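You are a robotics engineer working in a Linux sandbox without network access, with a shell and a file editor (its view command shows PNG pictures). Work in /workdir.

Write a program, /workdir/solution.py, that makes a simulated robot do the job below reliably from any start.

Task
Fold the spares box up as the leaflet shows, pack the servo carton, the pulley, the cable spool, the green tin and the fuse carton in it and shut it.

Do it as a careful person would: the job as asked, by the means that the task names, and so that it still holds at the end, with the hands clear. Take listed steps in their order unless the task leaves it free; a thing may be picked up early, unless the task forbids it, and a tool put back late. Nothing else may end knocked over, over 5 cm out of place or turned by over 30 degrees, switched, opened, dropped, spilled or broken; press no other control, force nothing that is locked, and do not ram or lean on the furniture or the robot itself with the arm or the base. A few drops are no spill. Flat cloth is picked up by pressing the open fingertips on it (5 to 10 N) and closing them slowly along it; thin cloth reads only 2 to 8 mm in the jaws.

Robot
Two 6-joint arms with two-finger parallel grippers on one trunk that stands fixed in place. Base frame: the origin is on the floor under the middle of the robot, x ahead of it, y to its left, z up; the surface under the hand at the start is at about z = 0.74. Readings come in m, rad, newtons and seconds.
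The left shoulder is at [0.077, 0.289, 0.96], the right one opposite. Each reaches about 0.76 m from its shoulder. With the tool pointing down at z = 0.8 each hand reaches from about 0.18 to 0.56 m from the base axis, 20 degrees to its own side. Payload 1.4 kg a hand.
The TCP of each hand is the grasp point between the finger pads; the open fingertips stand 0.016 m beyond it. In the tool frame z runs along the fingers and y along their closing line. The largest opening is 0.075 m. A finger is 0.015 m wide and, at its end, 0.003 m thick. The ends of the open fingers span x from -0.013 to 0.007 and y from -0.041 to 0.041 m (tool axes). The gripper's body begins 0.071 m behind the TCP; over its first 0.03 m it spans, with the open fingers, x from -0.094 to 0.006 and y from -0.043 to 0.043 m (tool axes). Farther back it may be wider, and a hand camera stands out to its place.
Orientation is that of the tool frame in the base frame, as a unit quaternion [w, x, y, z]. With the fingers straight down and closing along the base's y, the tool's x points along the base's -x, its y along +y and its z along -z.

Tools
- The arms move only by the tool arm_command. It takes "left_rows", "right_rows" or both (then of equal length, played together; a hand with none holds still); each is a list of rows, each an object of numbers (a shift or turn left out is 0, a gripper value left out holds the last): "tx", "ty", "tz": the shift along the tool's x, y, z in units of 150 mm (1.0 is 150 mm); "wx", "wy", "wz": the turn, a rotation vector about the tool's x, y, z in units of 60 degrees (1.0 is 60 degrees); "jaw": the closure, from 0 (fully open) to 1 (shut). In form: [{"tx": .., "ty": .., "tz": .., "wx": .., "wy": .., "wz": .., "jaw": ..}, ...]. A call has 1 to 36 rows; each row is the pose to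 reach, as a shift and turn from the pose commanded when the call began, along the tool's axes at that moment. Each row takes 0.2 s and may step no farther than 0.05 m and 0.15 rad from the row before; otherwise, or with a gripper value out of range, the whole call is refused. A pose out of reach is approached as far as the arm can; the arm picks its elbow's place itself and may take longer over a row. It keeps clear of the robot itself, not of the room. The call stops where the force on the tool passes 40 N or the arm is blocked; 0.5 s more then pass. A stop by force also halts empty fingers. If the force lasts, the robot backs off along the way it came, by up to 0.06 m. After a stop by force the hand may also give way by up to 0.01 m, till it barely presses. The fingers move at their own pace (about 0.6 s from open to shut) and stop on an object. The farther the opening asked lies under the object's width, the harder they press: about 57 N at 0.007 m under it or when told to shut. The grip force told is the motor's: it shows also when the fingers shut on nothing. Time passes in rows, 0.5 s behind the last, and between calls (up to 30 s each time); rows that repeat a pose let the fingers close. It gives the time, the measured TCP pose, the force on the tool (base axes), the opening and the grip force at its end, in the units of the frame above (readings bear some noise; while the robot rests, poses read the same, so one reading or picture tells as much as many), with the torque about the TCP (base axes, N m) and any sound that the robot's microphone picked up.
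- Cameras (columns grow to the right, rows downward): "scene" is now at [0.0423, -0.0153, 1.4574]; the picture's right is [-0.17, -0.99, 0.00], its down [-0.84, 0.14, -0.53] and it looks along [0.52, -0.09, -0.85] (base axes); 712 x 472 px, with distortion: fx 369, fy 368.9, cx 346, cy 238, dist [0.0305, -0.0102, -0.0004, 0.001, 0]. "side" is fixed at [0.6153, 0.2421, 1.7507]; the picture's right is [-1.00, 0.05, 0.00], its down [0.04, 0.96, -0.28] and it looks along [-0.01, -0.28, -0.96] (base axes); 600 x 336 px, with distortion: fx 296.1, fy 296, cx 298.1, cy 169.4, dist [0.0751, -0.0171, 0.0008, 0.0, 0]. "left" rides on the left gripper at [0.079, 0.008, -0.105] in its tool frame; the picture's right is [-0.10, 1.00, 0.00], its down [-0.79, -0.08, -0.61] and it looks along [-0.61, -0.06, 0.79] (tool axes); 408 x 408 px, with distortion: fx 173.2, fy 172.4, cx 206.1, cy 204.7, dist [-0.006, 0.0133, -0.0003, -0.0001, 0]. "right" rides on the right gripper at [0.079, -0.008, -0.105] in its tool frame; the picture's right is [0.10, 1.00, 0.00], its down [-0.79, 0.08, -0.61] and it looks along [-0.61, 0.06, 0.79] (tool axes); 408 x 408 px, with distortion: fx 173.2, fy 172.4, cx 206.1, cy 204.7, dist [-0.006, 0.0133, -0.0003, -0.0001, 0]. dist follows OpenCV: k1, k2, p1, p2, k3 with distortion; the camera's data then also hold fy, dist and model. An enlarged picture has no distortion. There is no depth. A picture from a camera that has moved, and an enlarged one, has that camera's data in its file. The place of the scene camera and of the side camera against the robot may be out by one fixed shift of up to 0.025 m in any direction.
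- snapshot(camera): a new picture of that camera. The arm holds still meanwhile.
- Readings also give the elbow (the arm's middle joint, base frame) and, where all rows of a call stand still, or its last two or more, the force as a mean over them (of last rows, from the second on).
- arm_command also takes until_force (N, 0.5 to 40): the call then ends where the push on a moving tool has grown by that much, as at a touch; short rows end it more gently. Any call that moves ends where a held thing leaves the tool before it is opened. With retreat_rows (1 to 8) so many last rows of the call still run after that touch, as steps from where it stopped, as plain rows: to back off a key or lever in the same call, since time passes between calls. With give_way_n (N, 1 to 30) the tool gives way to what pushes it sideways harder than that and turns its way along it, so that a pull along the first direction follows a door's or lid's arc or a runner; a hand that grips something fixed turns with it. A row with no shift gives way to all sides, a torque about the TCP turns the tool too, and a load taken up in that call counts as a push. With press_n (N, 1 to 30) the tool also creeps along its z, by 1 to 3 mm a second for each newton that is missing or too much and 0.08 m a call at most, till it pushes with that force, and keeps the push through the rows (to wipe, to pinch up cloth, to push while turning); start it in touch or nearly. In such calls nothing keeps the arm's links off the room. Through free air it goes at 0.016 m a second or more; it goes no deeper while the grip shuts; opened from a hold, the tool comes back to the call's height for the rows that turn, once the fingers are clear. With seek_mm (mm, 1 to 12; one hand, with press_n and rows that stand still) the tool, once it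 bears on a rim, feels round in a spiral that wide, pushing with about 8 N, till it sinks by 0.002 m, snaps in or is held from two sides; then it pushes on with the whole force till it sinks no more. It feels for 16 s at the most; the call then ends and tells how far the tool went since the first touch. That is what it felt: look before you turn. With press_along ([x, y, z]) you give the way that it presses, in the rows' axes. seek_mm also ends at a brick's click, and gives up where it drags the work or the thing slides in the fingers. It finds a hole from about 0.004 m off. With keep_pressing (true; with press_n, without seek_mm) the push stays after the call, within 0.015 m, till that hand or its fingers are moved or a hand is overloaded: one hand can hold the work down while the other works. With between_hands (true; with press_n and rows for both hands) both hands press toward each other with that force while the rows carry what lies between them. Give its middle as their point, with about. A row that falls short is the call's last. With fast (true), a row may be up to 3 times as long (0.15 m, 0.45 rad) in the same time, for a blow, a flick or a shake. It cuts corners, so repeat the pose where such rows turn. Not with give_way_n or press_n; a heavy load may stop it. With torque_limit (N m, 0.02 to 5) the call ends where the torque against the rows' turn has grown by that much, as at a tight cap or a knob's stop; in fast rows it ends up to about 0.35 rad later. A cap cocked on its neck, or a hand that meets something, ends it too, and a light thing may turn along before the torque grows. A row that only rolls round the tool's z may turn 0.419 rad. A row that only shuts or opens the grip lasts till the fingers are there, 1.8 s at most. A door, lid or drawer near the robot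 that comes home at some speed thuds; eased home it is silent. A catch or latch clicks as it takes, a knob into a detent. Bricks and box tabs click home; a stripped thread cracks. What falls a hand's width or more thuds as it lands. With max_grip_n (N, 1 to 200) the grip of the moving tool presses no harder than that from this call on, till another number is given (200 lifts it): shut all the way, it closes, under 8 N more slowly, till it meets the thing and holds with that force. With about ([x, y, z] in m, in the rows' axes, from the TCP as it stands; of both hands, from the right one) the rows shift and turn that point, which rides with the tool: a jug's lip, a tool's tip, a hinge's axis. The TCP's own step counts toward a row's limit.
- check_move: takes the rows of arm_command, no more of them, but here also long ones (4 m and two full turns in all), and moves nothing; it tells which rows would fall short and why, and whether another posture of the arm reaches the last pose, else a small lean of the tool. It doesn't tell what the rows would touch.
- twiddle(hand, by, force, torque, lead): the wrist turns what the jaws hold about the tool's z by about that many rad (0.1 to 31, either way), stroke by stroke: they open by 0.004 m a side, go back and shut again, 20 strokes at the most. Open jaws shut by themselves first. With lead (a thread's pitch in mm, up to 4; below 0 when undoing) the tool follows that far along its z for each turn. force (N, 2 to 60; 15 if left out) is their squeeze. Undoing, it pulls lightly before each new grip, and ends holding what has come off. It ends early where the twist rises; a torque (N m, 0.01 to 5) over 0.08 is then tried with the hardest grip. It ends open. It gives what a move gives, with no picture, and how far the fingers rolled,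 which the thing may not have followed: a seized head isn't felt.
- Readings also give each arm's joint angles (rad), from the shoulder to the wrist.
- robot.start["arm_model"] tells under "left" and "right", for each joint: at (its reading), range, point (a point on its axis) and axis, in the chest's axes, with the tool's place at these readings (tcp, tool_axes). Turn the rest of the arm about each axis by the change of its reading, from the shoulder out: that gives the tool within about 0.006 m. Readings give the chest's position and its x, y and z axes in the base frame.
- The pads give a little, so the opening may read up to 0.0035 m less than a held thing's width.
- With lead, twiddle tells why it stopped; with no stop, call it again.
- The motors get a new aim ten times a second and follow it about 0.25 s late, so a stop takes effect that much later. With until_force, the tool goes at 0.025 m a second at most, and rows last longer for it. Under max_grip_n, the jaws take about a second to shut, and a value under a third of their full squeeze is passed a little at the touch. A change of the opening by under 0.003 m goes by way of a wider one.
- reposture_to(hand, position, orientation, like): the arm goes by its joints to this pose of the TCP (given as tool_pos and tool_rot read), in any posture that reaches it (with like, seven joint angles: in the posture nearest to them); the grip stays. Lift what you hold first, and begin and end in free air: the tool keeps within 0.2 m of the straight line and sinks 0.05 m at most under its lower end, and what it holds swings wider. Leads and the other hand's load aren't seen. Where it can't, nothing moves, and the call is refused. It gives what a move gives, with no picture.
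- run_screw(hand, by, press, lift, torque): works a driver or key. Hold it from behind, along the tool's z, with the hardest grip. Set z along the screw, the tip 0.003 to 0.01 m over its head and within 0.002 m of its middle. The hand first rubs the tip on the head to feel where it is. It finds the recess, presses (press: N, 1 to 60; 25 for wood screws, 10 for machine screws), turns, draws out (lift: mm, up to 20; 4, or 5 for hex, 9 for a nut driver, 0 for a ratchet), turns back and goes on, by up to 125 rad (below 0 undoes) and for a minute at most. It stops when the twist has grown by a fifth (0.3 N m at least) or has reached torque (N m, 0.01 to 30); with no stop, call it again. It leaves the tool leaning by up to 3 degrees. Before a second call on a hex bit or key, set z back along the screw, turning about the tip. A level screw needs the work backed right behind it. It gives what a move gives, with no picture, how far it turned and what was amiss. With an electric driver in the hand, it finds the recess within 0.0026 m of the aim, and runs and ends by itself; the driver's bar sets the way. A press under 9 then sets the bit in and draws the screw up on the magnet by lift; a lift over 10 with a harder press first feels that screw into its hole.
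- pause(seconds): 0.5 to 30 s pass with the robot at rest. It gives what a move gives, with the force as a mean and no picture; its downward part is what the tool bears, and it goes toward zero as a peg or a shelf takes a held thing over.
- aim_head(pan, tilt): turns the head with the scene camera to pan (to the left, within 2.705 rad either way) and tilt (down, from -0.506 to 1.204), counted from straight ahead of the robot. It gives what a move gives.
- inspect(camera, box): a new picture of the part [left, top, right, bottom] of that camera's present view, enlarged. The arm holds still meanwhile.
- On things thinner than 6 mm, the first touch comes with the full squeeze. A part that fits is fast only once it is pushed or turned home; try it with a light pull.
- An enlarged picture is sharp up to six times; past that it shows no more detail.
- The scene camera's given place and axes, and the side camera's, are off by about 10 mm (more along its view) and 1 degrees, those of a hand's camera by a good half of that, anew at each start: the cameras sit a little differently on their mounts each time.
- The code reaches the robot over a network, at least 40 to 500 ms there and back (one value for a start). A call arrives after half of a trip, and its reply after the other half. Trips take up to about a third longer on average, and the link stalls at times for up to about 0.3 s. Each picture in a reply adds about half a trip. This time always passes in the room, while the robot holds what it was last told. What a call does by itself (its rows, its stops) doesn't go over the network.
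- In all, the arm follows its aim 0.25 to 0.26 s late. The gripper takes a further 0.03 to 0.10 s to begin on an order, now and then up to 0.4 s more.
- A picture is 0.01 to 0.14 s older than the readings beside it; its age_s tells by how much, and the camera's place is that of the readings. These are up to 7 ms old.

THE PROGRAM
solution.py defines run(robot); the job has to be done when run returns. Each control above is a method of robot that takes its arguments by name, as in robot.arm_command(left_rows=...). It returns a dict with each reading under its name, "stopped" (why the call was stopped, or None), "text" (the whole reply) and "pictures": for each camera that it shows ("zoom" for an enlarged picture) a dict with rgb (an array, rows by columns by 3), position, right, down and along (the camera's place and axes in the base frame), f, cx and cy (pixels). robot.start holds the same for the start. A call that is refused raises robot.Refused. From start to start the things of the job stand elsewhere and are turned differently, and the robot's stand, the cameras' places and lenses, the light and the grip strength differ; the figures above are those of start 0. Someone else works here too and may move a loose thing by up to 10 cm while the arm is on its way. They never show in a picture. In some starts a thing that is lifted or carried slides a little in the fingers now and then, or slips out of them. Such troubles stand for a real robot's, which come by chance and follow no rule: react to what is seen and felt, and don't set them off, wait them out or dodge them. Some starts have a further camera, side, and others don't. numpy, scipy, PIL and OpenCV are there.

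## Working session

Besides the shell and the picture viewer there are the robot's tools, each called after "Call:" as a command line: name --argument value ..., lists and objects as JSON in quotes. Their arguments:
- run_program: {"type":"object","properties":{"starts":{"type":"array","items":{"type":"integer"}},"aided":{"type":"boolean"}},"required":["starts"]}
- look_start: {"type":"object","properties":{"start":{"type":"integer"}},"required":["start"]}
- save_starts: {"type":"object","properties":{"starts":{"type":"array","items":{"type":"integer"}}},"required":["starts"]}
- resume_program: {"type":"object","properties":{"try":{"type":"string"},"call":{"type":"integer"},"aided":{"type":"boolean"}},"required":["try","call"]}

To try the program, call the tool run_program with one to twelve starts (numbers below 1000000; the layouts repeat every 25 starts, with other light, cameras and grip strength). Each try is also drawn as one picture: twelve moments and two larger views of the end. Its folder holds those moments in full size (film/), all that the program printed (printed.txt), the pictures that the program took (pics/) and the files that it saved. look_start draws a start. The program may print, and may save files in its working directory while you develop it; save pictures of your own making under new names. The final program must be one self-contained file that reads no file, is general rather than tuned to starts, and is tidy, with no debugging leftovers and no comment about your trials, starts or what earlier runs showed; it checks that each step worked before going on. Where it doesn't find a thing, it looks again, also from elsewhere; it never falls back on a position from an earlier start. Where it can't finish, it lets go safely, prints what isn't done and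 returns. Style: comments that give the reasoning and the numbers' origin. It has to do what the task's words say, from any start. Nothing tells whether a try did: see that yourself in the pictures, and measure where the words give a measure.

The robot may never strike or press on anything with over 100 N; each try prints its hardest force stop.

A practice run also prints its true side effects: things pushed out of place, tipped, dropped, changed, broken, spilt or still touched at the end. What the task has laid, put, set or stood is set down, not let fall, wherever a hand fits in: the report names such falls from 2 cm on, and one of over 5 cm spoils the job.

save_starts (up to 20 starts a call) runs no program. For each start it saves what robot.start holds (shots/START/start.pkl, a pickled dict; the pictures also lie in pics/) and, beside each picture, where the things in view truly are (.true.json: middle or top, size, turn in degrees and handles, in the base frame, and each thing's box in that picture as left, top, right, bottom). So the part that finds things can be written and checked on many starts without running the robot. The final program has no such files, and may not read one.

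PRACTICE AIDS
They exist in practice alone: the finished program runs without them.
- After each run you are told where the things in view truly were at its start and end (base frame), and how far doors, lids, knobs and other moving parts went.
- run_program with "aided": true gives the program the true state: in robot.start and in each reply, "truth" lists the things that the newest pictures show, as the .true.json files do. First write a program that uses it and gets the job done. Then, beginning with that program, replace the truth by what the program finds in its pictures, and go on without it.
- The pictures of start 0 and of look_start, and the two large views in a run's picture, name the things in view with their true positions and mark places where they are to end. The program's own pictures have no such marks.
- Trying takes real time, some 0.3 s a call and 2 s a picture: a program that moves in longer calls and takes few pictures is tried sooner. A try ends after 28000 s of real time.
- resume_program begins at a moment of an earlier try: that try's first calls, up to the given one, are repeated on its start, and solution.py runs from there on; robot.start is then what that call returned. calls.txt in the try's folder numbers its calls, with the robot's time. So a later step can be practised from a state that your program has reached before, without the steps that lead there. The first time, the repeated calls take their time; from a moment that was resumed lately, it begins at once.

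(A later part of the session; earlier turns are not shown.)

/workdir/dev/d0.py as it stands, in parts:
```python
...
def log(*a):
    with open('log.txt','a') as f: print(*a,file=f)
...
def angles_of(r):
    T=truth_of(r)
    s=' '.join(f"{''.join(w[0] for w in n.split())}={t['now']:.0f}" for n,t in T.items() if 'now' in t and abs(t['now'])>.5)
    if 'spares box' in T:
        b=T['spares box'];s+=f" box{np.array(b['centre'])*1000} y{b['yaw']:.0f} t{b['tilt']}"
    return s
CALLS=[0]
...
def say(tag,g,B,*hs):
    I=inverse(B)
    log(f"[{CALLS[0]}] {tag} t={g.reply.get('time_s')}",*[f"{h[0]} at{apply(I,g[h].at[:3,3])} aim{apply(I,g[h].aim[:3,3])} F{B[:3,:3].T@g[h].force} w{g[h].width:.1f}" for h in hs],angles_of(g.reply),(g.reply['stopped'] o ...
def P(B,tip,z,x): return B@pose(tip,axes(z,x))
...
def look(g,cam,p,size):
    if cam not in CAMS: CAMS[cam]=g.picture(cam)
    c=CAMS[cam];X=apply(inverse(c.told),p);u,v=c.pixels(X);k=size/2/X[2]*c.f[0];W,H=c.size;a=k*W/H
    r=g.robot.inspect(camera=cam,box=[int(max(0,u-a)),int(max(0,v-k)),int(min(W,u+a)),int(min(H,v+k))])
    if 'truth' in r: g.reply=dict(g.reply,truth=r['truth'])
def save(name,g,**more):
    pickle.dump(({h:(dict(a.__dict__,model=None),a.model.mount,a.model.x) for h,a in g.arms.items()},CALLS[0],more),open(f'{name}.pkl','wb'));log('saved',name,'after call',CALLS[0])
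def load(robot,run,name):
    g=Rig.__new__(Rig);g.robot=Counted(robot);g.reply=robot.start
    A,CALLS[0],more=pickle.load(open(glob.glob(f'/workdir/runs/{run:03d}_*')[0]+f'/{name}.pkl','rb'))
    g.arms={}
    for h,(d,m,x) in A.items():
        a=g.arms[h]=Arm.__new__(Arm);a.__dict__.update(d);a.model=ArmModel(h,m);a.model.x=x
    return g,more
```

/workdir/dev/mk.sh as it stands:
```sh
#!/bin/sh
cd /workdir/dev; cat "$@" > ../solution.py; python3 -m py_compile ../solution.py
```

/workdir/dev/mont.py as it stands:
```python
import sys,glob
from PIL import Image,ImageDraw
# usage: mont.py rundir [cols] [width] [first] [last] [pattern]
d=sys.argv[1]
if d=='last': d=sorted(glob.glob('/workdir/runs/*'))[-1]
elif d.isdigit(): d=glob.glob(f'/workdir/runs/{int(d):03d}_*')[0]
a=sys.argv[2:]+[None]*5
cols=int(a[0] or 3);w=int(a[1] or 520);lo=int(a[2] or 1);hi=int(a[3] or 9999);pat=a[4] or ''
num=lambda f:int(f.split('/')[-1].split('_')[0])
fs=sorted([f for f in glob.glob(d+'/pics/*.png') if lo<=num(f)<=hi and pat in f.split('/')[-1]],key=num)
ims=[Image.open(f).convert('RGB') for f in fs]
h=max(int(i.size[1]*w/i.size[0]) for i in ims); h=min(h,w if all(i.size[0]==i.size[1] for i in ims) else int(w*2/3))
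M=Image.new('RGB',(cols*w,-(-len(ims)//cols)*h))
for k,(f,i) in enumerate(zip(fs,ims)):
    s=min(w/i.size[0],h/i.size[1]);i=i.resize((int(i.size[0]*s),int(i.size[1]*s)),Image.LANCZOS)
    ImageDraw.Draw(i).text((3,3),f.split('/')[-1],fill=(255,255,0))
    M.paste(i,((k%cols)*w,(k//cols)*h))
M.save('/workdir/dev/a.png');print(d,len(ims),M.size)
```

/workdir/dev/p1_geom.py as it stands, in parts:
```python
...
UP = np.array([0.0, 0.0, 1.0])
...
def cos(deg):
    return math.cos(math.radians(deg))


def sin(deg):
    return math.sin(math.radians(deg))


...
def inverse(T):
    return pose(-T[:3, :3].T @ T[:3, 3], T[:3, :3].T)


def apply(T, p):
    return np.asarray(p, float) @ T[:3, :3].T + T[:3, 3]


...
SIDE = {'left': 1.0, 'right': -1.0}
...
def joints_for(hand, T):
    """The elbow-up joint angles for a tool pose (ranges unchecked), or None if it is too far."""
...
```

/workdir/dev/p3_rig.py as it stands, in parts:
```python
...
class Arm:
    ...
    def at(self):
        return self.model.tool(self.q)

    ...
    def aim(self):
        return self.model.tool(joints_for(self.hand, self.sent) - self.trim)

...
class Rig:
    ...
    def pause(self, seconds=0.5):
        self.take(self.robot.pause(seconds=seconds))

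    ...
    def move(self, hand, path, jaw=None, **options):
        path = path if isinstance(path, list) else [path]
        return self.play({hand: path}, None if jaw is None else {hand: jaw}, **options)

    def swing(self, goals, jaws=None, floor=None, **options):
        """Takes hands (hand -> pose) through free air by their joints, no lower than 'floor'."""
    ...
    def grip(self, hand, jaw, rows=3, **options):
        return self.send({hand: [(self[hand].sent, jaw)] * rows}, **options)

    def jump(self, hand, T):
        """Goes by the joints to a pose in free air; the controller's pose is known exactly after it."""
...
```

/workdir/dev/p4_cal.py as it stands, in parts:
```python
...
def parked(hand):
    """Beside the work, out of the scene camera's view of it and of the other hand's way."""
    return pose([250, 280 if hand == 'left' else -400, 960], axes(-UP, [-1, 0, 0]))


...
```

```bash
cd /workdir; cat $(ls -d runs/* | tail -1)/log.txt; python3 dev/mont.py last 3 520 40
```

```text
[42] over t=77.6 r at[41.6  0.9 28.3] aim[40.1 -0.1 25. ] F[ 2.  -2.9  0.5] w0.0  box[343. 111. 741.] y-84 t0 
[46] settled t=80.9 r at[41.2 -1.9 21.3] aim[40.1 -0.2 24.9] F[-0.3  0.7 -0.5] w0.0  box[343. 111. 741.] y-84 t0 
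[47] touch t=81.9 r at[40.7 -2.2 19.7] aim[40.1 -0.2 20.3] F[-1.9  1.8  0. ] w0.0  box[343. 111. 741.] y-84 t0 stopped in row 1 (right hand): the force on the tool changed
[50] over t=87.6 l at[-20.7  -2.3  25.8] aim[-20.1  -0.2  24.9] F[-0.2 -0.2  0.5] w60.3  box[343. 111. 741.] y-84 t0 
[54] settled t=90.9 l at[-19.6   0.1  25.3] aim[-20.3  -0.4  24.8] F[-0.3  0.1  0.3] w60.3  box[343. 111. 741.] y-84 t0 
[55] touch t=92.8 l at[-18.4   0.1   6.3] aim[-20.3  -0.4   6.3] F[-0.2 -0.4 -0.8] w60.3  box[343. 111. 741.] y-84 t0 stopped in row 2 (left hand): the force on the tool changed 
[56] press t=93.9 l at[-17.6   1.    4.3] aim[-20.2  -0.2 -14.1] F[-3.6 -1.1 12.1] w60.1  box[343. 111. 741.] y-84 t0 
[61] over t=98.3 r at[167.3  -1.3   9.9] aim[168.1  -0.2  10. ] F[ 0.1 -0.7 -2. ] w0.0  box[343. 111. 741.] y-84 t0 
[62] table t=99.3 r at[167.6  -0.2   8.4] aim[168.1  -0.2   7. ] F[ 0.9 -0.4  0.5] w0.0  box[343. 111. 741.] y-84 t0 stopped in row 1 (right hand): the force on the tool changed
[65] in t=100.9 r at[161.4   0.4  10.5] aim[160.   -0.1   7.3] F[ 0.1  0.4 -0.5] w0.0 l at[-18.7   0.1   6.4] aim[-20.2  -0.2 -14.1] F[ 0.6 -0.3  0.7] w60.0  box[343. 111. 741.] y-84 t0 
[66] in t=101.9 r at[158.2  -0.9  10.7] aim[156.   -0.1   7.3] F[-0.2 -0.9  0.1] w0.0 l at[-18.7   0.1   6.4] aim[-20.2  -0.2 -14.1] F[0.5 0.5 0.4] w60.0  box[343. 111. 741.] y-84 t0 
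[67] in t=103.0 r at[153.2  -0.6  11.6] aim[152.   -0.1   7.3] F[-0.4  0.   0.3] w0.0 l at[-18.7   0.1   6.4] aim[-20.2  -0.2 -14.1] F[0.6 0.1 0.3] w60.0  box[343. 111. 741.] y-84 t0 
[68] in t=104.0 r at[149.3   0.1  11.9] aim[148.   -0.1   7.3] F[-0.1 -0.9  1.2] w0.0 l at[-18.7   0.1   6.3] aim[-20.2  -0.2 -14.1] F[ 0.1 -0.2 -0.7] w60.0  box[343. 111. 741.] y-84 t0 
[70] arc7.5 t=105.1 r at[149.8  -1.8  12.2] aim[148.2  -0.1  13.2] F[ 0.9 -0.4 -0.3] w0.0  box[343. 111. 741.] y-84 t0 
[71] arc15.0 t=106.2 r at[149.6  -1.5  16.4] aim[147.3  -0.1  17.9] F[ 0.2 -1.  -0.4] w0.0  box[343. 111. 741.] y-84 t0 
[73] arc22.5 t=107.3 r at[147.3  -1.   22.5] aim[145.7  -0.1  22.5] F[-0.7  0.1 -0.7] w0.0  box[343. 111. 741.] y-84 t0 
[74] arc30.0 t=108.3 r at[144.4  -1.2  26.6] aim[143.6  -0.1  26.8] F[ 0.   2.7 -1.2] w0.0  box[343. 111. 741.] y-84 t0 
[76] arc37.5 t=109.5 r at[142.8  -0.7  30.7] aim[140.9  -0.1  30.9] F[-0.3  2.8 -0.8] w0.0  box[343. 111. 741.] y-84 t0 
[77] arc45.0 t=110.6 r at[139.8  -2.2  33.9] aim[137.7  -0.1  34.5] F[0.3 1.1 0. ] w0.0  box[343. 111. 741.] y-84 t0 
[78] arc52.5 t=111.6 r at[135.9  -1.4  37.2] aim[134.1  -0.1  37.7] F[ 0.5 -1.1 -1.2] w0.0  box[343. 111. 741.] y-84 t0 
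[79] arc60.0 t=112.6 r at[132.1  -1.1  39.4] aim[130.   -0.1  40.4] F[ 0.3 -0.4 -0.9] w0.0  box[343. 111. 741.] y-84 t0 
saved a after call 80
/workdir/runs/010_start16 6 (1560, 582)
```

```bash
cd /workdir/dev; cat >> d0.py <<'EOF'
def tilted(lean,deg): return -UP*cos(deg)-np.array([*lean,0])*sin(deg)
def jsay(tag,g,B,h):
    a=g[h];I=inverse(B)
    log(f"[{CALLS[0]}] {tag} t={g.reply.get('time_s')} at{apply(I,a.at[:3,3])} aim{apply(I,a.aim[:3,3])} F{B[:3,:3].T@a.force} lag(mrad){1000*(joints_for(h,a.sent)-a.q)}",(g.reply['stopped'] or '')[:40])
EOF
cat > e2.py <<'EOF'
def run(robot):
    g,m=load(robot,9,'cal');B=m['B']
    for h in SIDE:
        g.jump(h,parked(h))
    for h in ('right','left'):
        p=[-40*SIDE[h],0]
        D=lambda z,dx=0,dy=0:P(B,[p[0]+dx,p[1]+dy,z],-UP,[0,-1,0])
        g.swing({h:D(45)},{h:0});jsay('over',g,B,h)
        g.pause(1);jsay('pause',g,B,h);g.pause(3);jsay('pause',g,B,h)
        for z,dx,dy in ((25,0,0),(45,0,0),(43,0,0),(41,0,0),(39,0,0),(35,0,0),(35,20,0),(35,-20,0),(35,0,20),(35,0,-20),(25,0,0)):
            g.move(h,D(z,dx,dy));jsay('mv',g,B,h)
        for z in (8,2,-4,-12):
            g.move(h,D(z),step=4,hold=2);jsay('down',g,B,h)
        g.pause(.5);jsay('pause',g,B,h);g.pause(2);jsay('pause',g,B,h)
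        g.grip(h,0);jsay('same',g,B,h)
        o='left' if h=='right' else 'right'
        g.grip(o,75);jsay('other',g,B,h)
        g.grip(h,0);jsay('same',g,B,h)
        g.move(h,D(40));jsay('up',g,B,h)
        g.swing({h:parked(h)});g.jump(h,parked(h))
EOF
./mk.sh p1_geom.py p2_box.py p3_rig.py p4_cal.py d0.py e2.py
```

```text
(no output)
```

Call:
resume_program --try "009_start16" --call 39

```text
start 16: the program ran to its end; ended at 149 s after 54 calls; force stops 0; side effects: none; picture: runs/011_start16/film.png
truly, at the start (base frame, m): spares box middle [0.343, 0.111, 0.741], turned -84.0 degrees; servo carton middle [0.406, 0.399, 0.757], turned 139.0 degrees; spares box inside top [0.345, 0.112, 0.743], turned -84.0 degrees; pulley middle [0.334, 0.469, 0.756], turned 139.0 degrees; cable spool middle [0.473, 0.474, 0.756], turned 139.0 degrees; green tin middle [0.412, 0.559, 0.756], turned 139.0 degrees; fuse carton middle [0.526, 0.551, 0.755], turned 139.0 degrees; spares box right front ear middle [0.257, -0.033, 0.741], turned to -0.0 degrees (shut 90.0, open 0.0); spares box front wall middle [0.244, 0.1, 0.741], turned to -0.0 degrees (shut 90.0, open 0.0); spares box wall top middle [0.219, 0.098, 0.741], turned to -0.0 degrees (shut 90.0, open 0.0); spares box inner wall middle [0.193, 0.095, 0.741], turned to -0.0 degrees (shut 90.0, open 0.0); spares box right side middle [0.358, -0.022, 0.741], turned to 0.0 degrees (shut 90.0, open 0.0); spares tray middle [0.432, 0.503, 0.746], turned 139.0 degrees; spares box left side middle [0.328, 0.245, 0.741], turned to 0.0 degrees (shut 90.0, open 0.0); spares box right back ear middle [0.456, -0.011, 0.741], turned to 0.0 degrees (shut 90.0, open 0.0); spares box back wall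 middle [0.442, 0.122, 0.741], turned to -0.0 degrees (shut 90.0, open 0.0)
truly, at the end (base frame, m): spares box middle [0.343, 0.111, 0.742], turned -84.0 degrees; servo carton middle [0.406, 0.399, 0.757], turned 139.0 degrees; spares box inside top [0.345, 0.112, 0.743], turned -84.0 degrees; pulley middle [0.334, 0.469, 0.756], turned 139.0 degrees; cable spool middle [0.473, 0.474, 0.756], turned 139.0 degrees; green tin middle [0.412, 0.559, 0.756], turned 139.0 degrees; fuse carton middle [0.526, 0.551, 0.755], turned 139.0 degrees; spares box left front ear middle [0.227, 0.233, 0.742], turned to 0.0 degrees (shut 90.0, open 0.0); spares box left side middle [0.328, 0.245, 0.742], turned to 0.0 degrees (shut 90.0, open 0.0); spares box left back ear middle [0.426, 0.255, 0.742], turned to 0.0 degrees (shut 90.0, open 0.0); spares box front wall middle [0.244, 0.1, 0.742], turned to 0.0 degrees (shut 90.0, open 0.0); spares box wall top middle [0.219, 0.098, 0.742], turned to -0.0 degrees (shut 90.0, open 0.0); spares box inner wall middle [0.193, 0.095, 0.742], turned to -0.0 degrees (shut 90.0, open 0.0); spares box back wall middle [0.442, 0.122, 0.742], turned to 0.0 degrees (shut 90.0, open 0.0); spares box left lid wing middle [0.524, 0.256, 0.742], turned to 0.0 degrees (shut 90.0, open 0.0); spares tray middle [0.432, 0.503, 0.746], turned 139.0 degrees
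truly, parts that move: spares box right front ear turns from 90 (shut) to 0 (open) degrees: -0 at the start, -0 to -0 on the way, 0 at the end; spares box front wall turns from 90 (shut) to 0 (open) degrees: -0 at the start, -0 to -0 on the way, 0 at the end; spares box wall top turns from 90 (shut) to 0 (open) degrees: -0 at the start, -0 to -0 on the way, -0 at the end; spares box inner wall turns from 90 (shut) to 0 (open) degrees: -0 at the start, -0 to -0 on the way, -0 at the end; spares box right side turns from 90 (shut) to 0 (open) degrees: 0 at the start, 0 to 0 on the way, 0 at the end; spares box left side turns from 90 (shut) to 0 (open) degrees: 0 at the start, 0 to 0 on the way, 0 at the end; spares box right back ear turns from 90 (shut) to 0 (open) degrees: 0 at the start, 0 to 0 on the way, 0 at the end; spares box back wall turns from 90 (shut) to 0 (open) degrees: -0 at the start, -0 to -0 on the way, 0 at the end
```

```bash
cd /workdir; cat $(ls -d runs/* | tail -1)/log.txt
```

```text
[42] over t=77.6 at[38.7  2.1 49.1] aim[40.1 -0.1 45. ] F[-1.4  1.3 -0.2] lag(mrad)[ 2.4  2.3 13.1 -6.4  4.8  5.8] 
[43] pause t=79.2 at[39.   2.3 49. ] aim[40.1 -0.1 45. ] F[ 0.7 -0.3  0.1] lag(mrad)[ 2.9  0.5 15.6 -8.6  3.4  4.4] 
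[44] pause t=82.8 at[39.   2.3 48.9] aim[40.1 -0.1 45. ] F[ 0.4 -0.3  0.2] lag(mrad)[ 2.9  0.4 15.4 -8.3  3.4  4.4] 
[45] mv t=83.6 at[39.9  2.6 29.1] aim[40.1 -0.1 25. ] F[ 4.1 -3.8  0.7] lag(mrad)[  4.6   0.2  16.5 -11.9   3.4   6.1] 
[46] mv t=84.8 at[42.4  1.  41.2] aim[40.1 -0.1 45. ] F[-2.8  3.  -1.4] lag(mrad)[  6.6 -12.3   6.8  -2.6   4.8   6. ] 
[47] mv t=85.7 at[41.6 -0.3 39.8] aim[40.1 -0.1 43. ] F[ 0.9 -0.2 -0.2] lag(mrad)[ 3.6 -9.1  3.2 -2.1  4.8  5. ] 
[48] mv t=86.5 at[41.3 -0.2 38.8] aim[40.1 -0.1 41. ] F[-0.3  0.4  0.3] lag(mrad)[ 2.7 -7.7  4.8 -3.6  3.3  4.1] 
[49] mv t=87.3 at[41.2  0.1 37.7] aim[40.1 -0.1 39. ] F[-1.3  2.   0.3] lag(mrad)[ 3.  -4.2  1.9 -1.5  3.3  4.4] 
[50] mv t=88.1 at[39.5  1.4 36.1] aim[40.1 -0.1 35. ] F[-0.5  1.1  1.3] lag(mrad)[1.9 1.8 1.6 2.9 1.9 3.4] 
[51] mv t=88.9 at[59.9 -1.  31. ] aim[60.1 -0.1 35. ] F[-2.5  3.  -1.4] lag(mrad)[  0.1 -10.1   1.8   2.3   4.1  -2.4] 
[52] mv t=90.1 at[20.7  0.3 37.2] aim[20.1 -0.1 35. ] F[ 2.  -3.6  0.7] lag(mrad)[ 2.7  9.1 -9.4  3.2  3.6  2.1] 
[53] mv t=91.1 at[39.7 19.7 37.1] aim[40.1 19.9 35. ] F[ 2.6 -3.4  0.5] lag(mrad)[  1.1  11.  -13.    6.2   4.3  -3.5] 
[54] mv t=92.2 at[ 41.5 -18.7  32. ] aim[ 40.1 -20.1  35. ] F[-0.2 -0.3 -0.2] lag(mrad)[ 5.  -4.1 -4.8  8.7  2.3  2.4] 
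[55] mv t=93.2 at[38.4 -1.6 25.3] aim[40.1 -0.1 25. ] F[ 3.5 -3.8  0.3] lag(mrad)[ -2.6  10.  -18.1  14.4   4.5  -5.3] 
[56] down t=95.2 at[37.1 -0.5 11.7] aim[40.1 -0.1  8. ] F[-0.1 -0.1  0.7] lag(mrad)[-3.5 12.3 -7.7  6.1  3.  -6.2] 
[57] down t=96.6 at[37.3 -1.   5.5] aim[40.1 -0.1  2. ] F[ 1.1 -0.9  0.3] lag(mrad)[-4.  10.7 -5.6  2.9  3.  -6.7] 
[58] down t=98.0 at[37.6 -0.6  5. ] aim[40.1 -0.1 -4. ] F[ 1.2 -1.7  2.5] lag(mrad)[ -2.9  19.8  -0.9 -10.9   3.   -5.6] 
[59] down t=99.4 at[37.6 -0.8  4.6] aim[ 40.1  -0.1 -12. ] F[ 1.4 -1.7  5.5] lag(mrad)[ -2.5  31.5   6.6 -31.4   4.5  -5.1] 
[60] pause t=100.6 at[37.6 -0.8  4.6] aim[ 40.1  -0.1 -12. ] F[ 1.9 -2.3  5. ] lag(mrad)[ -2.5  31.5   6.6 -31.4   4.5  -5.1] 
[61] pause t=103.2 at[37.6 -0.8  4.6] aim[ 40.1  -0.1 -12. ] F[ 1.7 -2.1  5. ] lag(mrad)[ -2.5  31.5   6.6 -31.4   4.5  -5.1] 
[62] same t=104.4 at[37.6 -0.8  4.6] aim[ 40.1  -0.1 -12. ] F[ 1.8 -2.2  5.3] lag(mrad)[ -2.5  31.5   6.6 -31.4   4.5  -5.1] 
[63] other t=105.6 at[37.6 -0.8  4.6] aim[ 40.1  -0.1 -12. ] F[ 1.4 -1.7  4.8] lag(mrad)[ -2.   29.5  10.1 -34.4   5.9  -4.7] 
[64] same t=106.8 at[37.6 -0.8  4.6] aim[ 40.1  -0.1 -12. ] F[ 1.6 -1.9  5.2] lag(mrad)[ -2.   29.5  10.1 -34.4   5.9  -4.7] 
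[65] up t=108.1 at[40.  -3.3 35.2] aim[40.1 -0.1 40. ] F[-1.1  0.3  0.7] lag(mrad)[ -2.3  -1.4 -18.3  13.2   6.   -4.9] 
[68] over t=115.3 at[-39.6  -2.1  48.3] aim[-40.1  -0.2  44.9] F[-2.  -1.7 -0.2] lag(mrad)[-1.1 13.8 -6.  -5.4  5.2 -2.7] 
[69] pause t=116.9 at[-39.8  -2.2  48.4] aim[-40.1  -0.2  44.9] F[-0.3 -0.4  0.3] lag(mrad)[-0.7 14.5 -6.8 -5.4  5.2 -2.3] 
[70] pause t=120.5 at[-39.7  -2.2  48.4] aim[-40.1  -0.2  44.9] F[-0.4 -0.5  0.2] lag(mrad)[-1.  14.4 -6.6 -5.5  5.2 -2.6] 
[71] mv t=121.4 at[-38.6   0.5  28.8] aim[-40.1  -0.2  24.9] F[ 0.   0.2 -0.4] lag(mrad)[  0.4   7.8   6.8 -11.8   5.2  -1.2] 
[72] mv t=122.4 at[-41.3  -2.5  43.5] aim[-40.1  -0.2  44.9] F[ 0.8  1.2 -0.8] lag(mrad)[ 1.4 -2.  -5.8  0.3  3.6 -0.2] 
[73] mv t=123.2 at[-40.4  -2.6  42.9] aim[-40.1  -0.2  42.9] F[ 0.4 -0.9 -0.8] lag(mrad)[-1.3  1.6 -4.3 -3.   2.6 -2.9] 
[74] mv t=124.0 at[-40.1  -1.2  42.8] aim[-40.1  -0.2  40.9] F[-0.   0.5 -0.5] lag(mrad)[ 0.5  8.1 -3.9 -2.8  3.4 -1. ] 
[75] mv t=124.8 at[-39.7  -0.1  41.8] aim[-40.1  -0.2  38.9] F[-1.1  0.3  0. ] lag(mrad)[ 1.1  6.9  2.8 -8.2  3.5 -0.4] 
[76] mv t=125.7 at[-39.6   1.1  37. ] aim[-40.1  -0.2  34.9] F[1.1 1.1 0. ] lag(mrad)[ 3.8  4.6  3.4 -3.7  4.3 -1.8] 
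[77] mv t=126.7 at[-20.4  -0.1  35.8] aim[-20.1  -0.2  34.9] F[-1.3 -1.4  0.9] lag(mrad)[ 2.6  3.6 -2.1  0.2  3.5  1. ] 
[78] mv t=127.7 at[-58.3  -1.   34.9] aim[-60.1  -0.2  34.9] F[ 1.2  0.2 -0.8] lag(mrad)[-3.8 -3.   4.3 -4.3  3.2 -5.3] 
[79] mv t=128.7 at[-39.   18.6  36.3] aim[-40.1  19.8  34.9] F[-1.5 -1.5 -0.1] lag(mrad)[-2.6  6.7 -4.6  0.7  3.5 -2.2] 
[80] mv t=129.7 at[-40.3 -21.   33.9] aim[-40.1 -20.2  34.9] F[ 1.1  1.  -0.4] lag(mrad)[ 1.1 -4.  -0.4  0.3  3.5 -0.4] 
[81] mv t=130.7 at[-39.1  -2.6  25.7] aim[-40.1  -0.2  24.9] F[-0.1 -0.7  1. ] lag(mrad)[-3.6  6.3 -7.1  0.9  4.3 -5.2] 
[82] down t=132.8 at[-37.3   0.6  10.6] aim[-40.1  -0.2   7.9] F[0.4 0.2 0.7] lag(mrad)[-3.7  6.5  4.4 -4.2  3.2 -5.3] 
[83] down t=134.2 at[-38.   -0.4   5.6] aim[-40.1  -0.2   1.9] F[-0.1 -0.5  2.5] lag(mrad)[-3.1 11.4  0.7 -7.   4.2 -4.7] 
[84] down t=135.6 at[-37.9  -0.2   5.2] aim[-40.1  -0.2  -4.1] F[-0.3 -1.1  5.9] lag(mrad)[ -2.6  26.5   4.3 -25.6   4.2  -4.2] 
[85] down t=137.0 at[-37.9  -0.5   4.9] aim[-40.1  -0.2 -12.1] F[-1.1 -1.2  9.9] lag(mrad)[ -1.4  48.2   6.8 -50.4   6.9  -3. ] 
[86] pause t=138.1 at[-37.8  -0.5   4.9] aim[-40.1  -0.2 -12.1] F[-0.7 -1.4 10.2] lag(mrad)[ -1.6  48.1   7.  -50.5   6.9  -3.3] 
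[87] pause t=140.7 at[-37.8  -0.5   4.9] aim[-40.1  -0.2 -12.1] F[-1.  -1.2 10.2] lag(mrad)[ -1.6  48.1   7.  -50.5   6.9  -3.3] 
[88] same t=141.9 at[-37.8  -0.5   4.9] aim[-40.1  -0.2 -12.1] F[-1.  -1.  10.2] lag(mrad)[ -1.6  48.1   7.  -50.5   6.9  -3.3] 
[89] other t=143.6 at[-37.8  -0.5   4.8] aim[-40.1  -0.2 -12.1] F[-1.  -1.2 10.2] lag(mrad)[ -1.6  47.8   7.  -50.2   6.9  -3.3] 
[90] same t=144.8 at[-37.8  -0.5   4.8] aim[-40.1  -0.2 -12.1] F[-0.9 -1.4 10.5] lag(mrad)[ -1.6  47.8   7.  -50.2   6.9  -3.3] 
[91] up t=146.0 at[-39.6  -2.7  38.5] aim[-40.1  -0.2  39.9] F[ 0.2 -1.9 -0.5] lag(mrad)[-0.5 -2.5 -5.4  3.1  8.9 -0.1] 
```

```bash
cd /workdir/dev; cat > e2.py <<'EOF'
def run(robot):
    g,m=load(robot,9,'cal');B=m['B']
    h='right';g.jump(h,parked(h))
    def H(t,w,dz=0,xi=107):   # inner tip at xi, lean t toward the middle, opening w
        u=np.array([cos(t),0,sin(t)])
        return P(B,np.array([xi,0,5+dz])+u*w/2,tilted([-1,0],t),[0,-1,0])
    V=lambda:look(g,'side',apply(B,[140,0,10]),160)
    g.swing({h:H(-3,58,25)},{h:58});g.move(h,H(-3,58,2),step=6);say('near',g,B,h)
    g.move(h,H(-3,58,-16),step=6);say('down',g,B,h);V()
    g.move(h,H(-3,49,-16),jaw=0,hold=6,max_grip_n=5);say('grip',g,B,h);V()
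    for t in (3,10,20,30,45):
        g.move(h,H(t,49,-16),turn=2);V();say(f't{t}',g,B,h)
    save('a',g,B=B)
    g.move(h,H(45,60,-16),jaw=60,hold=3);V();say('open',g,B,h)
    g.pause(5);V();say('later',g,B,h)
EOF
./mk.sh p1_geom.py p2_box.py p3_rig.py p4_cal.py d0.py e2.py
```

```text
(no output)
```

Call:
resume_program --try "009_start16" --call 39 --aided true

```text
start 16: the program crashed; ended at 86 s after 14 calls; force stops 0; side effects: spares box right side is still touched; picture: runs/012_start16/film.png
truly, at the start (base frame, m): spares box middle [0.343, 0.111, 0.741], turned -84.0 degrees; servo carton middle [0.406, 0.399, 0.757], turned 139.0 degrees; spares box inside top [0.345, 0.112, 0.743], turned -84.0 degrees; pulley middle [0.334, 0.469, 0.756], turned 139.0 degrees; cable spool middle [0.473, 0.474, 0.756], turned 139.0 degrees; green tin middle [0.412, 0.559, 0.756], turned 139.0 degrees; fuse carton middle [0.526, 0.551, 0.755], turned 139.0 degrees; spares box right front ear middle [0.257, -0.033, 0.741], turned to -0.0 degrees (shut 90.0, open 0.0); spares box front wall middle [0.244, 0.1, 0.741], turned to -0.0 degrees (shut 90.0, open 0.0); spares box wall top middle [0.219, 0.098, 0.741], turned to -0.0 degrees (shut 90.0, open 0.0); spares box inner wall middle [0.193, 0.095, 0.741], turned to -0.0 degrees (shut 90.0, open 0.0); spares box right side middle [0.358, -0.022, 0.741], turned to 0.0 degrees (shut 90.0, open 0.0); spares tray middle [0.432, 0.503, 0.746], turned 139.0 degrees; spares box left side middle [0.328, 0.245, 0.741], turned to 0.0 degrees (shut 90.0, open 0.0); spares box right back ear middle [0.456, -0.011, 0.741], turned to 0.0 degrees (shut 90.0, open 0.0); spares box back wall middle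 [0.442, 0.122, 0.741], turned to -0.0 degrees (shut 90.0, open 0.0)
truly, at the end (base frame, m): spares box middle [0.344, 0.103, 0.741], turned -83.0 degrees; servo carton middle [0.406, 0.399, 0.757], turned 139.0 degrees; spares box inside top [0.345, 0.103, 0.743], turned -83.0 degrees; pulley middle [0.334, 0.469, 0.756], turned 139.0 degrees; cable spool middle [0.473, 0.474, 0.756], turned 139.0 degrees; green tin middle [0.412, 0.559, 0.756], turned 139.0 degrees; fuse carton middle [0.526, 0.551, 0.755], turned 139.0 degrees; spares box right side middle [0.36, -0.03, 0.741], turned to -0.0 degrees (shut 90.0, open 0.0); spares box right back ear middle [0.458, -0.018, 0.742], turned to 0.0 degrees (shut 90.0, open 0.0); spares box right front ear middle [0.259, -0.043, 0.742], turned to 0.0 degrees (shut 90.0, open 0.0); spares box back wall middle [0.442, 0.115, 0.741], turned to 0.0 degrees (shut 90.0, open 0.0); spares box front wall middle [0.245, 0.091, 0.742], turned to 0.0 degrees (shut 90.0, open 0.0); spares box wall top middle [0.219, 0.088, 0.742], turned to -0.0 degrees (shut 90.0, open 0.0); spares box right lid wing middle [0.554, 0.004, 0.742], turned to 0.0 degrees (shut 90.0, open 0.0); spares box inner wall middle [0.194, 0.084, 0.742], turned to -0.0 degrees (shut 90.0, open 0.0); spares box lid middle [0.535, 0.127, 0.742], turned to -0.0 degrees (shut 90.0, open 0.0)
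truly, parts that move: spares box right front ear turns from 90 (shut) to 0 (open) degrees: -0 at the start, -0 to -0 on the way, 0 at the end; spares box front wall turns from 90 (shut) to 0 (open) degrees: -0 at the start, -0 to -0 on the way, 0 at the end; spares box wall top turns from 90 (shut) to 0 (open) degrees: -0 at the start, -0 to -0 on the way, -0 at the end; spares box inner wall turns from 90 (shut) to 0 (open) degrees: -0 at the start, -0 to -0 on the way, -0 at the end; spares box right side turns from 90 (shut) to 0 (open) degrees: 0 at the start, 0 to 5.7 on the way, -0 at the end; spares box left side turns from 90 (shut) to 0 (open) degrees: 0 at the start, 0 to 0 on the way, 0 at the end; spares box right back ear turns from 90 (shut) to 0 (open) degrees: 0 at the start, 0 to 0 on the way, 0 at the end; spares box back wall turns from 90 (shut) to 0 (open) degrees: -0 at the start, -0 to -0 on the way, 0 at the end
Traceback (most recent call last):
  File "solution.py", line 842, in run
    g.move(h,H(t,49,-16),turn=2);V();say(f't{t}',g,B,h)
    ~~~~~~^^^^^^^^^^^^^^^^^^^^^^
  File "solution.py", line 604, in move
    return self.play({hand: path}, None if jaw is None else {hand: jaw}, **options)
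           ~~~~~~~~~^^^^^^^^^^^^^^^^^^^^^^^^^^^^^^^^^^^^^^^^^^^^^^^^^^^^^^^^^^^^^^^
  File "solution.py", line 575, in play
    rows[h] += [(self[h].order(blend(T, path[i], s)), before + s * (jaw - before)) for s in np.arange(1, n + 1) / n]
                 ~~~~~~~~~~~~~^^^^^^^^^^^^^^^^^^^^^^
  File "solution.py", line 528, in order
    raise Failed(f'the {self.hand} arm cannot reach {np.round(T[:3, 3])}')
<run_path>.Failed: the right arm cannot reach [352. -15. 741.]
```

```bash
cd /workdir; cat $(ls -d runs/* | tail -1)/log.txt; python3 dev/mont.py last 3 520 40 999 zoom
```

```text
[42] near t=77.6 r at[134.8   2.6   8.8] aim[136.   -0.1   5.5] F[ 0.5 -0.6  0.5] w58.1  box[343. 111. 741.] y-84 t0 
[43] down t=78.8 r at[136.    2.    3.7] aim[136.   -0.1 -12.5] F[1.  0.3 6.8] w58.1  box[343. 111. 741.] y-84 t0 
[46] grip t=81.2 r at[132.8   1.7   3.6] aim[131.5  -0.1 -12.3] F[1.6 0.1 6.4] w45.7  box[343. 111. 741.] y-84 t0 
[49] t3 t=82.6 r at[133.2   2.    5.6] aim[131.5  -0.1  -9.7] F[ 4.  -2.7  6.4] w45.6 rs=6 box[343. 111. 741.] y-84 t0 
[51] t10 t=84.2 r at[129.6   2.4   7.4] aim[131.2  -0.1  -6.8] F[ 1.1 -1.7  5.5] w25.8 rs=1 box[343. 110. 741.] y-83 t0 
[53] t20 t=86.0 r at[127.    2.9   6. ] aim[130.1  -0.1  -2.6] F[ 0.4 -0.8  2.5] w0.0  box[344. 103. 741.] y-83 t0 
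/workdir/runs/012_start16 5 (1560, 574)
```

View /workdir/dev/a.png

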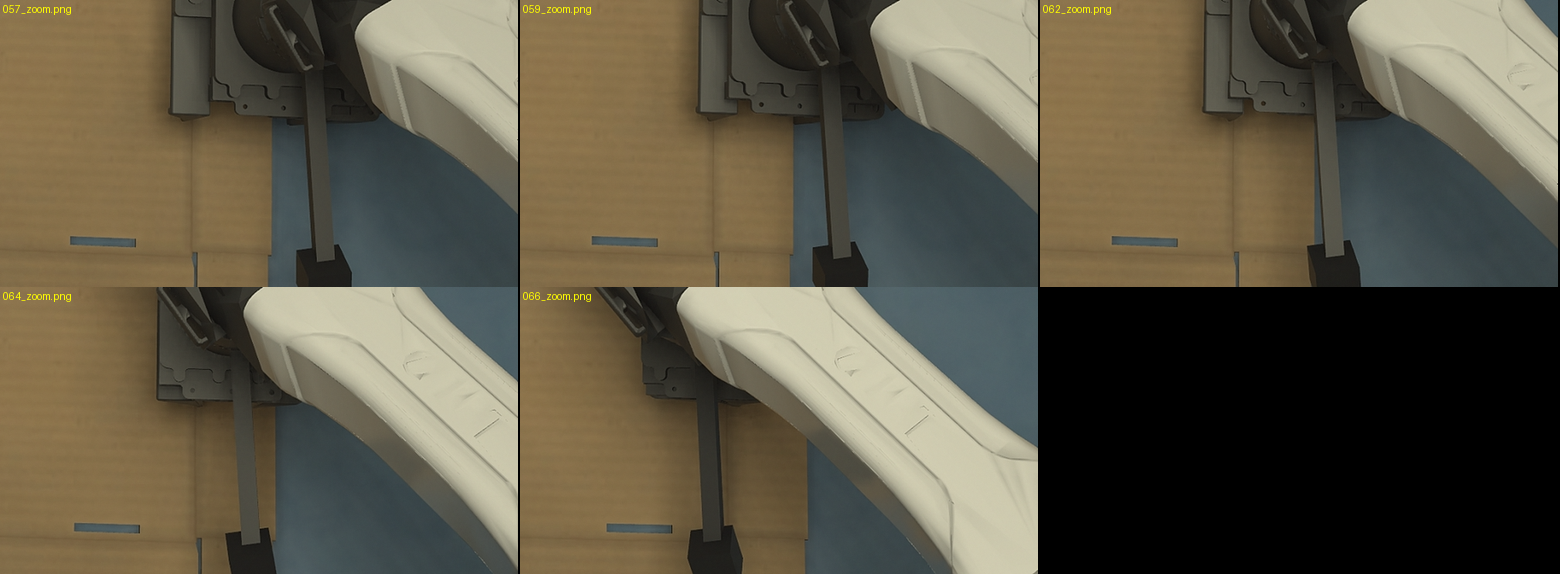

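```bash
cd /workdir/dev; cat > e2.py <<'EOF'
def run(robot):
    g,m=load(robot,9,'cal');B=m['B']
    h='right';g.jump(h,parked(h));g.jump('left',parked('left'))
    def H(t,x,z,w=75):   # outer tip at x,z ; lean t outward
        u=np.array([-cos(t),0,sin(t)])
        return P(B,np.array([x,0,z])+u*w/2,tilted([1,0],t),[0,-1,0])
    def V():
        r=g.robot.inspect(camera=h,box=[170,150,290,270]);g.reply=dict(g.reply,truth=r['truth'])
    g.swing({'left':P(B,[-40,0,25],-UP,[0,-1,0])},{'left':60});g.move('left',P(B,[-40,0,-20],-UP,[0,-1,0]),step=6)
    g.swing({h:H(25,165,30)},{h:75})
    for t,push in ((25,10),(10,10),(40,10),(25,20)):
        g.move(h,[H(t,165,25),H(t,165,-3)],step=8);say(f'--- lean {t} push {push}',g,B,h)
        g.move(h,H(t,156.5-push,-3),step=5);V();say('pushed',g,B,h,'left')
        r=45-push
        for a in (8,16,26):
            g.move(h,H(t,111.5+r*cos(a),2+45*sin(a)),step=3);say(f'a{a}',g,B,h)
        V()
        g.move(h,H(t,170,25),step=6);say('off',g,B,h)
EOF
./mk.sh p1_geom.py p2_box.py p3_rig.py p4_cal.py d0.py e2.py
```

```text
(no output)
```

Call:
resume_program --try "009_start16" --call 39 --aided true

```text
start 16: the program ran to its end; ended at 120 s after 37 calls; force stops 0; side effects: spares box is still touched; picture: runs/013_start16/film.png
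truly, at the start (base frame, m): spares box middle [0.343, 0.111, 0.741], turned -84.0 degrees; servo carton middle [0.406, 0.399, 0.757], turned 139.0 degrees; spares box inside top [0.345, 0.112, 0.743], turned -84.0 degrees; pulley middle [0.334, 0.469, 0.756], turned 139.0 degrees; cable spool middle [0.473, 0.474, 0.756], turned 139.0 degrees; green tin middle [0.412, 0.559, 0.756], turned 139.0 degrees; fuse carton middle [0.526, 0.551, 0.755], turned 139.0 degrees; spares box right front ear middle [0.257, -0.033, 0.741], turned to -0.0 degrees (shut 90.0, open 0.0); spares box front wall middle [0.244, 0.1, 0.741], turned to -0.0 degrees (shut 90.0, open 0.0); spares box wall top middle [0.219, 0.098, 0.741], turned to -0.0 degrees (shut 90.0, open 0.0); spares box inner wall middle [0.193, 0.095, 0.741], turned to -0.0 degrees (shut 90.0, open 0.0); spares box right side middle [0.358, -0.022, 0.741], turned to 0.0 degrees (shut 90.0, open 0.0); spares tray middle [0.432, 0.503, 0.746], turned 139.0 degrees; spares box left side middle [0.328, 0.245, 0.741], turned to 0.0 degrees (shut 90.0, open 0.0); spares box right back ear middle [0.456, -0.011, 0.741], turned to 0.0 degrees (shut 90.0, open 0.0); spares box back wall middle [0.442, 0.122, 0.741], turned to -0.0 degrees (shut 90.0, open 0.0)
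truly, at the end (base frame, m): spares box middle [0.343, 0.111, 0.741], turned -84.0 degrees; servo carton middle [0.406, 0.399, 0.757], turned 139.0 degrees; spares box inside top [0.345, 0.112, 0.743], turned -84.0 degrees; pulley middle [0.334, 0.469, 0.756], turned 139.0 degrees; cable spool middle [0.473, 0.474, 0.756], turned 139.0 degrees; green tin middle [0.412, 0.559, 0.756], turned 139.0 degrees; fuse carton middle [0.526, 0.551, 0.755], turned 139.0 degrees; spares box right side middle [0.358, -0.022, 0.741], turned to 0.0 degrees (shut 90.0, open 0.0); spares box left side middle [0.328, 0.245, 0.741], turned to 0.0 degrees (shut 90.0, open 0.0); spares box back wall middle [0.442, 0.122, 0.741], turned to 0.0 degrees (shut 90.0, open 0.0); spares box right back ear middle [0.456, -0.011, 0.741], turned to 0.0 degrees (shut 90.0, open 0.0); spares box front wall middle [0.244, 0.101, 0.741], turned to 0.0 degrees (shut 90.0, open 0.0); spares box right front ear middle [0.257, -0.033, 0.742], turned to -0.0 degrees (shut 90.0, open 0.0); spares box left back ear middle [0.426, 0.255, 0.742], turned to 0.0 degrees (shut 90.0, open 0.0); spares box wall top middle [0.219, 0.098, 0.742], turned to -0.0 degrees (shut 90.0, open 0.0); spares box left front ear middle [0.227, 0.233, 0.742], turned to 0.0 degrees (shut 90.0, open 0.0)
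truly, parts that move: spares box right front ear turns from 90 (shut) to 0 (open) degrees: -0 at the start, -0 to -0 on the way, -0 at the end; spares box front wall turns from 90 (shut) to 0 (open) degrees: -0 at the start, -0 to -0 on the way, 0 at the end; spares box wall top turns from 90 (shut) to 0 (open) degrees: -0 at the start, -0 to -0 on the way, -0 at the end; spares box inner wall turns from 90 (shut) to 0 (open) degrees: -0 at the start, -0 to -0 on the way, -0 at the end; spares box right side turns from 90 (shut) to 0 (open) degrees: 0 at the start, 0 to 0.8 on the way, 0 at the end; spares box left side turns from 90 (shut) to 0 (open) degrees: 0 at the start, 0 to 0 on the way, 0 at the end; spares box right back ear turns from 90 (shut) to 0 (open) degrees: 0 at the start, 0 to 0 on the way, 0 at the end; spares box back wall turns from 90 (shut) to 0 (open) degrees: -0 at the start, -0 to -0 on the way, 0 at the end
```

```bash
cd /workdir; cat $(ls -d runs/* | tail -1)/log.txt; python3 dev/mont.py last 4 390 50 999 zoom
```

```text
[45] --- lean 25 push 10 t=83.2 r at[131.2   3.1  19.5] aim[131.1  -0.1  12.8] F[ 2.1 -0.5  5. ] w75.1  box[343. 111. 741.] y-84 t0 
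[47] pushed t=84.6 r at[125.    2.4  18.5] aim[112.6  -0.1  12.8] F[ 4.2 -1.2  3.2] w75.2 l at[-37.6   2.2   4.1] aim[-40.1  -0.2 -20.1] F[-0.8 -0.1 15.2] w60.1  box[343. 111. 741.] y-84 t0 
[48] a8 t=86.2 r at[120.    0.4  20.2] aim[112.2  -0.1  24.1] F[ 0.2  0.2 -0.8] w75.2  box[343. 111. 741.] y-84 t0 
[49] a16 t=87.5 r at[116.6  -2.5  24.4] aim[111.2  -0.1  30.2] F[0.5 0.9 0.1] w75.2  box[343. 111. 741.] y-84 t0 
[50] a26 t=88.8 r at[111.9  -0.4  32.6] aim[109.   -0.1  37.5] F[-0.2  0.  -0.7] w75.2  box[343. 111. 741.] y-84 t0 
[52] off t=90.5 r at[134.5  -0.2  39.2] aim[136.1  -0.1  40.8] F[-0.1  2.6 -1. ] w75.2  box[343. 111. 741.] y-84 t0 
[53] --- lean 10 push 10 t=92.5 r at[128.6   1.8   9.8] aim[128.1  -0.1   3.5] F[-0.8  1.1  5. ] w75.2  box[343. 111. 741.] y-84 t0 
[55] pushed t=94.0 r at[121.2  -0.1   8.1] aim[109.6  -0.1   3.5] F[ 3.2 -1.3  2.4] w75.2 l at[-37.6   2.2   4.1] aim[-40.1  -0.2 -20.1] F[-2.6 -0.9 16.6] w60.1  box[343. 111. 741.] y-84 t0 
[56] a8 t=95.5 r at[117.6  -1.5  10.6] aim[109.3  -0.1  14.7] F[ 1.8 -0.5 -0.3] w75.2 rs=1 box[343. 111. 741.] y-84 t0 
[57] a16 t=96.7 r at[112.1  -0.4  16.3] aim[108.3  -0.1  20.9] F[-1.9  3.1 -0.4] w75.2 rs=1 box[343. 111. 741.] y-84 t0 
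[58] a26 t=98.0 r at[110.1  -1.1  22.7] aim[106.1  -0.1  28.2] F[ 0.8  0.4 -0.7] w75.2 rs=1 box[343. 111. 741.] y-84 t0 
[60] off t=99.8 r at[133.   -0.4  28.6] aim[133.1  -0.1  31.5] F[-0.6  1.7 -0.7] w75.2 rs=1 box[343. 111. 741.] y-84 t0 
[61] --- lean 40 push 10 t=102.2 r at[135.4   1.6  28.7] aim[136.3  -0.1  21.1] F[ 0.3 -0.8  3.7] w75.1 rs=1 box[343. 111. 741.] y-84 t0 
[63] pushed t=103.6 r at[131.1   1.5  28.5] aim[117.8  -0.1  21.1] F[ 5.9 -1.6  6.7] w75.2 l at[-37.6   2.2   4.1] aim[-40.1  -0.2 -20.1] F[-0.8 -0.6 15.1] w60.1 rs=1 box[343. 111. 741.] y-84 t0 
[64] a8 t=105.2 r at[124.7   0.1  29.2] aim[117.5  -0.1  32.3] F[ 1.9 -0.3 -1.8] w75.2 rs=1 box[343. 111. 741.] y-84 t0 
[65] a16 t=106.4 r at[124.3  -1.5  30.6] aim[116.4  -0.1  38.5] F[ 2.9  0.2 -2.1] w75.2 rs=1 box[343. 111. 741.] y-84 t0 
[66] a26 t=107.7 r at[118.3  -0.6  39. ] aim[114.3  -0.1  45.8] F[ 0.9  0.2 -1.8] w75.2 rs=1 box[343. 111. 741.] y-84 t0 
[68] off t=109.4 r at[141.1  -0.5  47.1] aim[141.3  -0.1  49.1] F[-0.4  0.7 -1. ] w75.2 rs=1 box[343. 111. 741.] y-84 t0 
[69] --- lean 25 push 20 t=111.4 r at[131.6   1.5  20.1] aim[131.1  -0.1  12.8] F[ 1.5 -1.7  2.9] w75.1 rs=1 box[343. 111. 741.] y-84 t0 
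[71] pushed t=113.3 r at[123.7   2.4  17.5] aim[102.6  -0.1  12.8] F[ 4.  -1.1  3.9] w75.2 l at[-37.7   2.3   4.1] aim[-40.1  -0.2 -20.1] F[-0.6  0.5 15.5] w60.1 rs=1 box[343. 111. 741.] y-84 t0 
[72] a8 t=114.8 r at[118.6   2.1  18.6] aim[102.3  -0.1  24.1] F[ 3.4  1.5 -0.6] w75.2  box[343. 111. 741.] y-84 t0 
[73] a16 t=116.1 r at[107.7  -3.   24.2] aim[101.6  -0.1  30.2] F[ 0.4 -0.2  0.1] w75.2  box[343. 111. 741.] y-84 t0 
[74] a26 t=117.3 r at[103.4  -1.   31.5] aim[100.   -0.1  37.5] F[-0.3  0.4 -1. ] w75.2  box[343. 111. 741.] y-84 t0 
[76] off t=119.5 r at[135.1   1.   38.3] aim[136.1  -0.1  40.8] F[-1.3  2.   0.2] w75.2  box[343. 111. 741.] y-84 t0 
/workdir/runs/013_start16 8 (1560, 780)
```

View /workdir/dev/a.png

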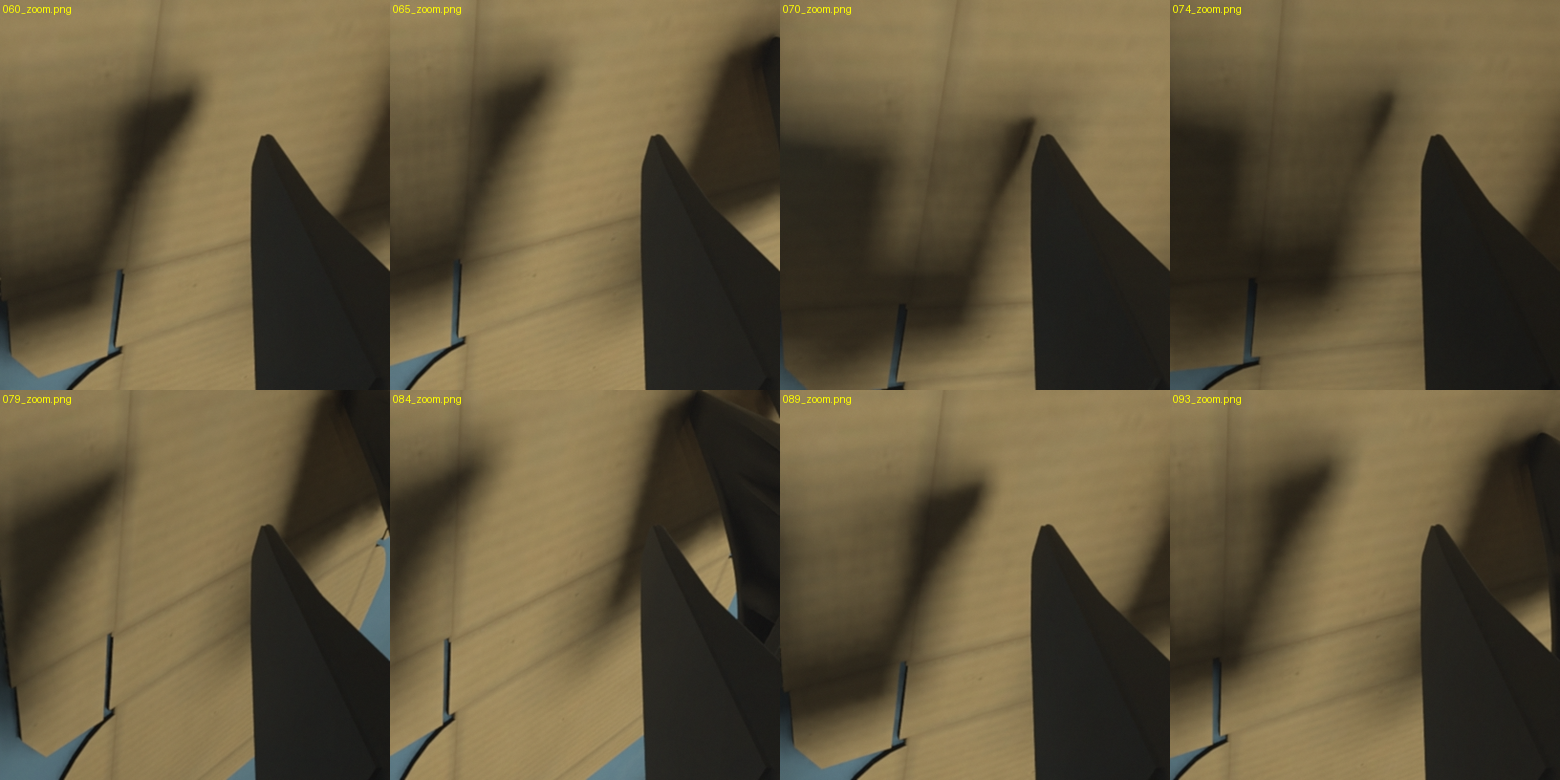

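```bash
cd /workdir/dev; cat > e2.py <<'EOF'
def run(robot):
    g,m=load(robot,9,'cal');B=m['B']
    h='right';g.jump(h,parked(h));g.jump('left',parked('left'))
    def H(t,x,z,w=75):   # outer tip at x,z ; lean t outward
        u=np.array([-cos(t),0,sin(t)])
        return P(B,np.array([x,0,z])+u*w/2,tilted([1,0],t),[0,-1,0])
    def V():
        r=g.robot.inspect(camera=h,box=[125,160,195,230]);g.reply=dict(g.reply,truth=r['truth'])
    def S(tag):
        T=inverse(B)@g[h].at;A=inverse(B)@g[h].aim
        log(CALLS[0],tag,'tip',apply(T,[0,-37.5,0]),'aim',apply(A,[0,-37.5,0]),'F',B[:3,:3].T@g[h].force,angles_of(g.reply))
    g.swing({'left':P(B,[-40,0,25],-UP,[0,-1,0])},{'left':60});g.move('left',P(B,[-40,0,-25],-UP,[0,-1,0]),step=6)
    g.swing({h:H(15,165,30)},{h:75})
    for t,push in ((15,30),(35,30)):
        g.move(h,[H(t,165,25),H(t,165,-2)],step=8);S(f'--- lean {t} push {push}')
        for p in (10,20,30):
            g.move(h,H(t,156.5-p,-2),step=5);S('pushed')
        V()
        for z in (4,8,12,16,22,30):
            g.move(h,H(t,156.5-push,z),step=2);S(f'z{z}')
            if z in(12,22,30):V()
        g.move(h,H(t,170,25),step=6);S('off')
EOF
./mk.sh p1_geom.py p2_box.py p3_rig.py p4_cal.py d0.py e2.py
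```

```text
(no output)
```

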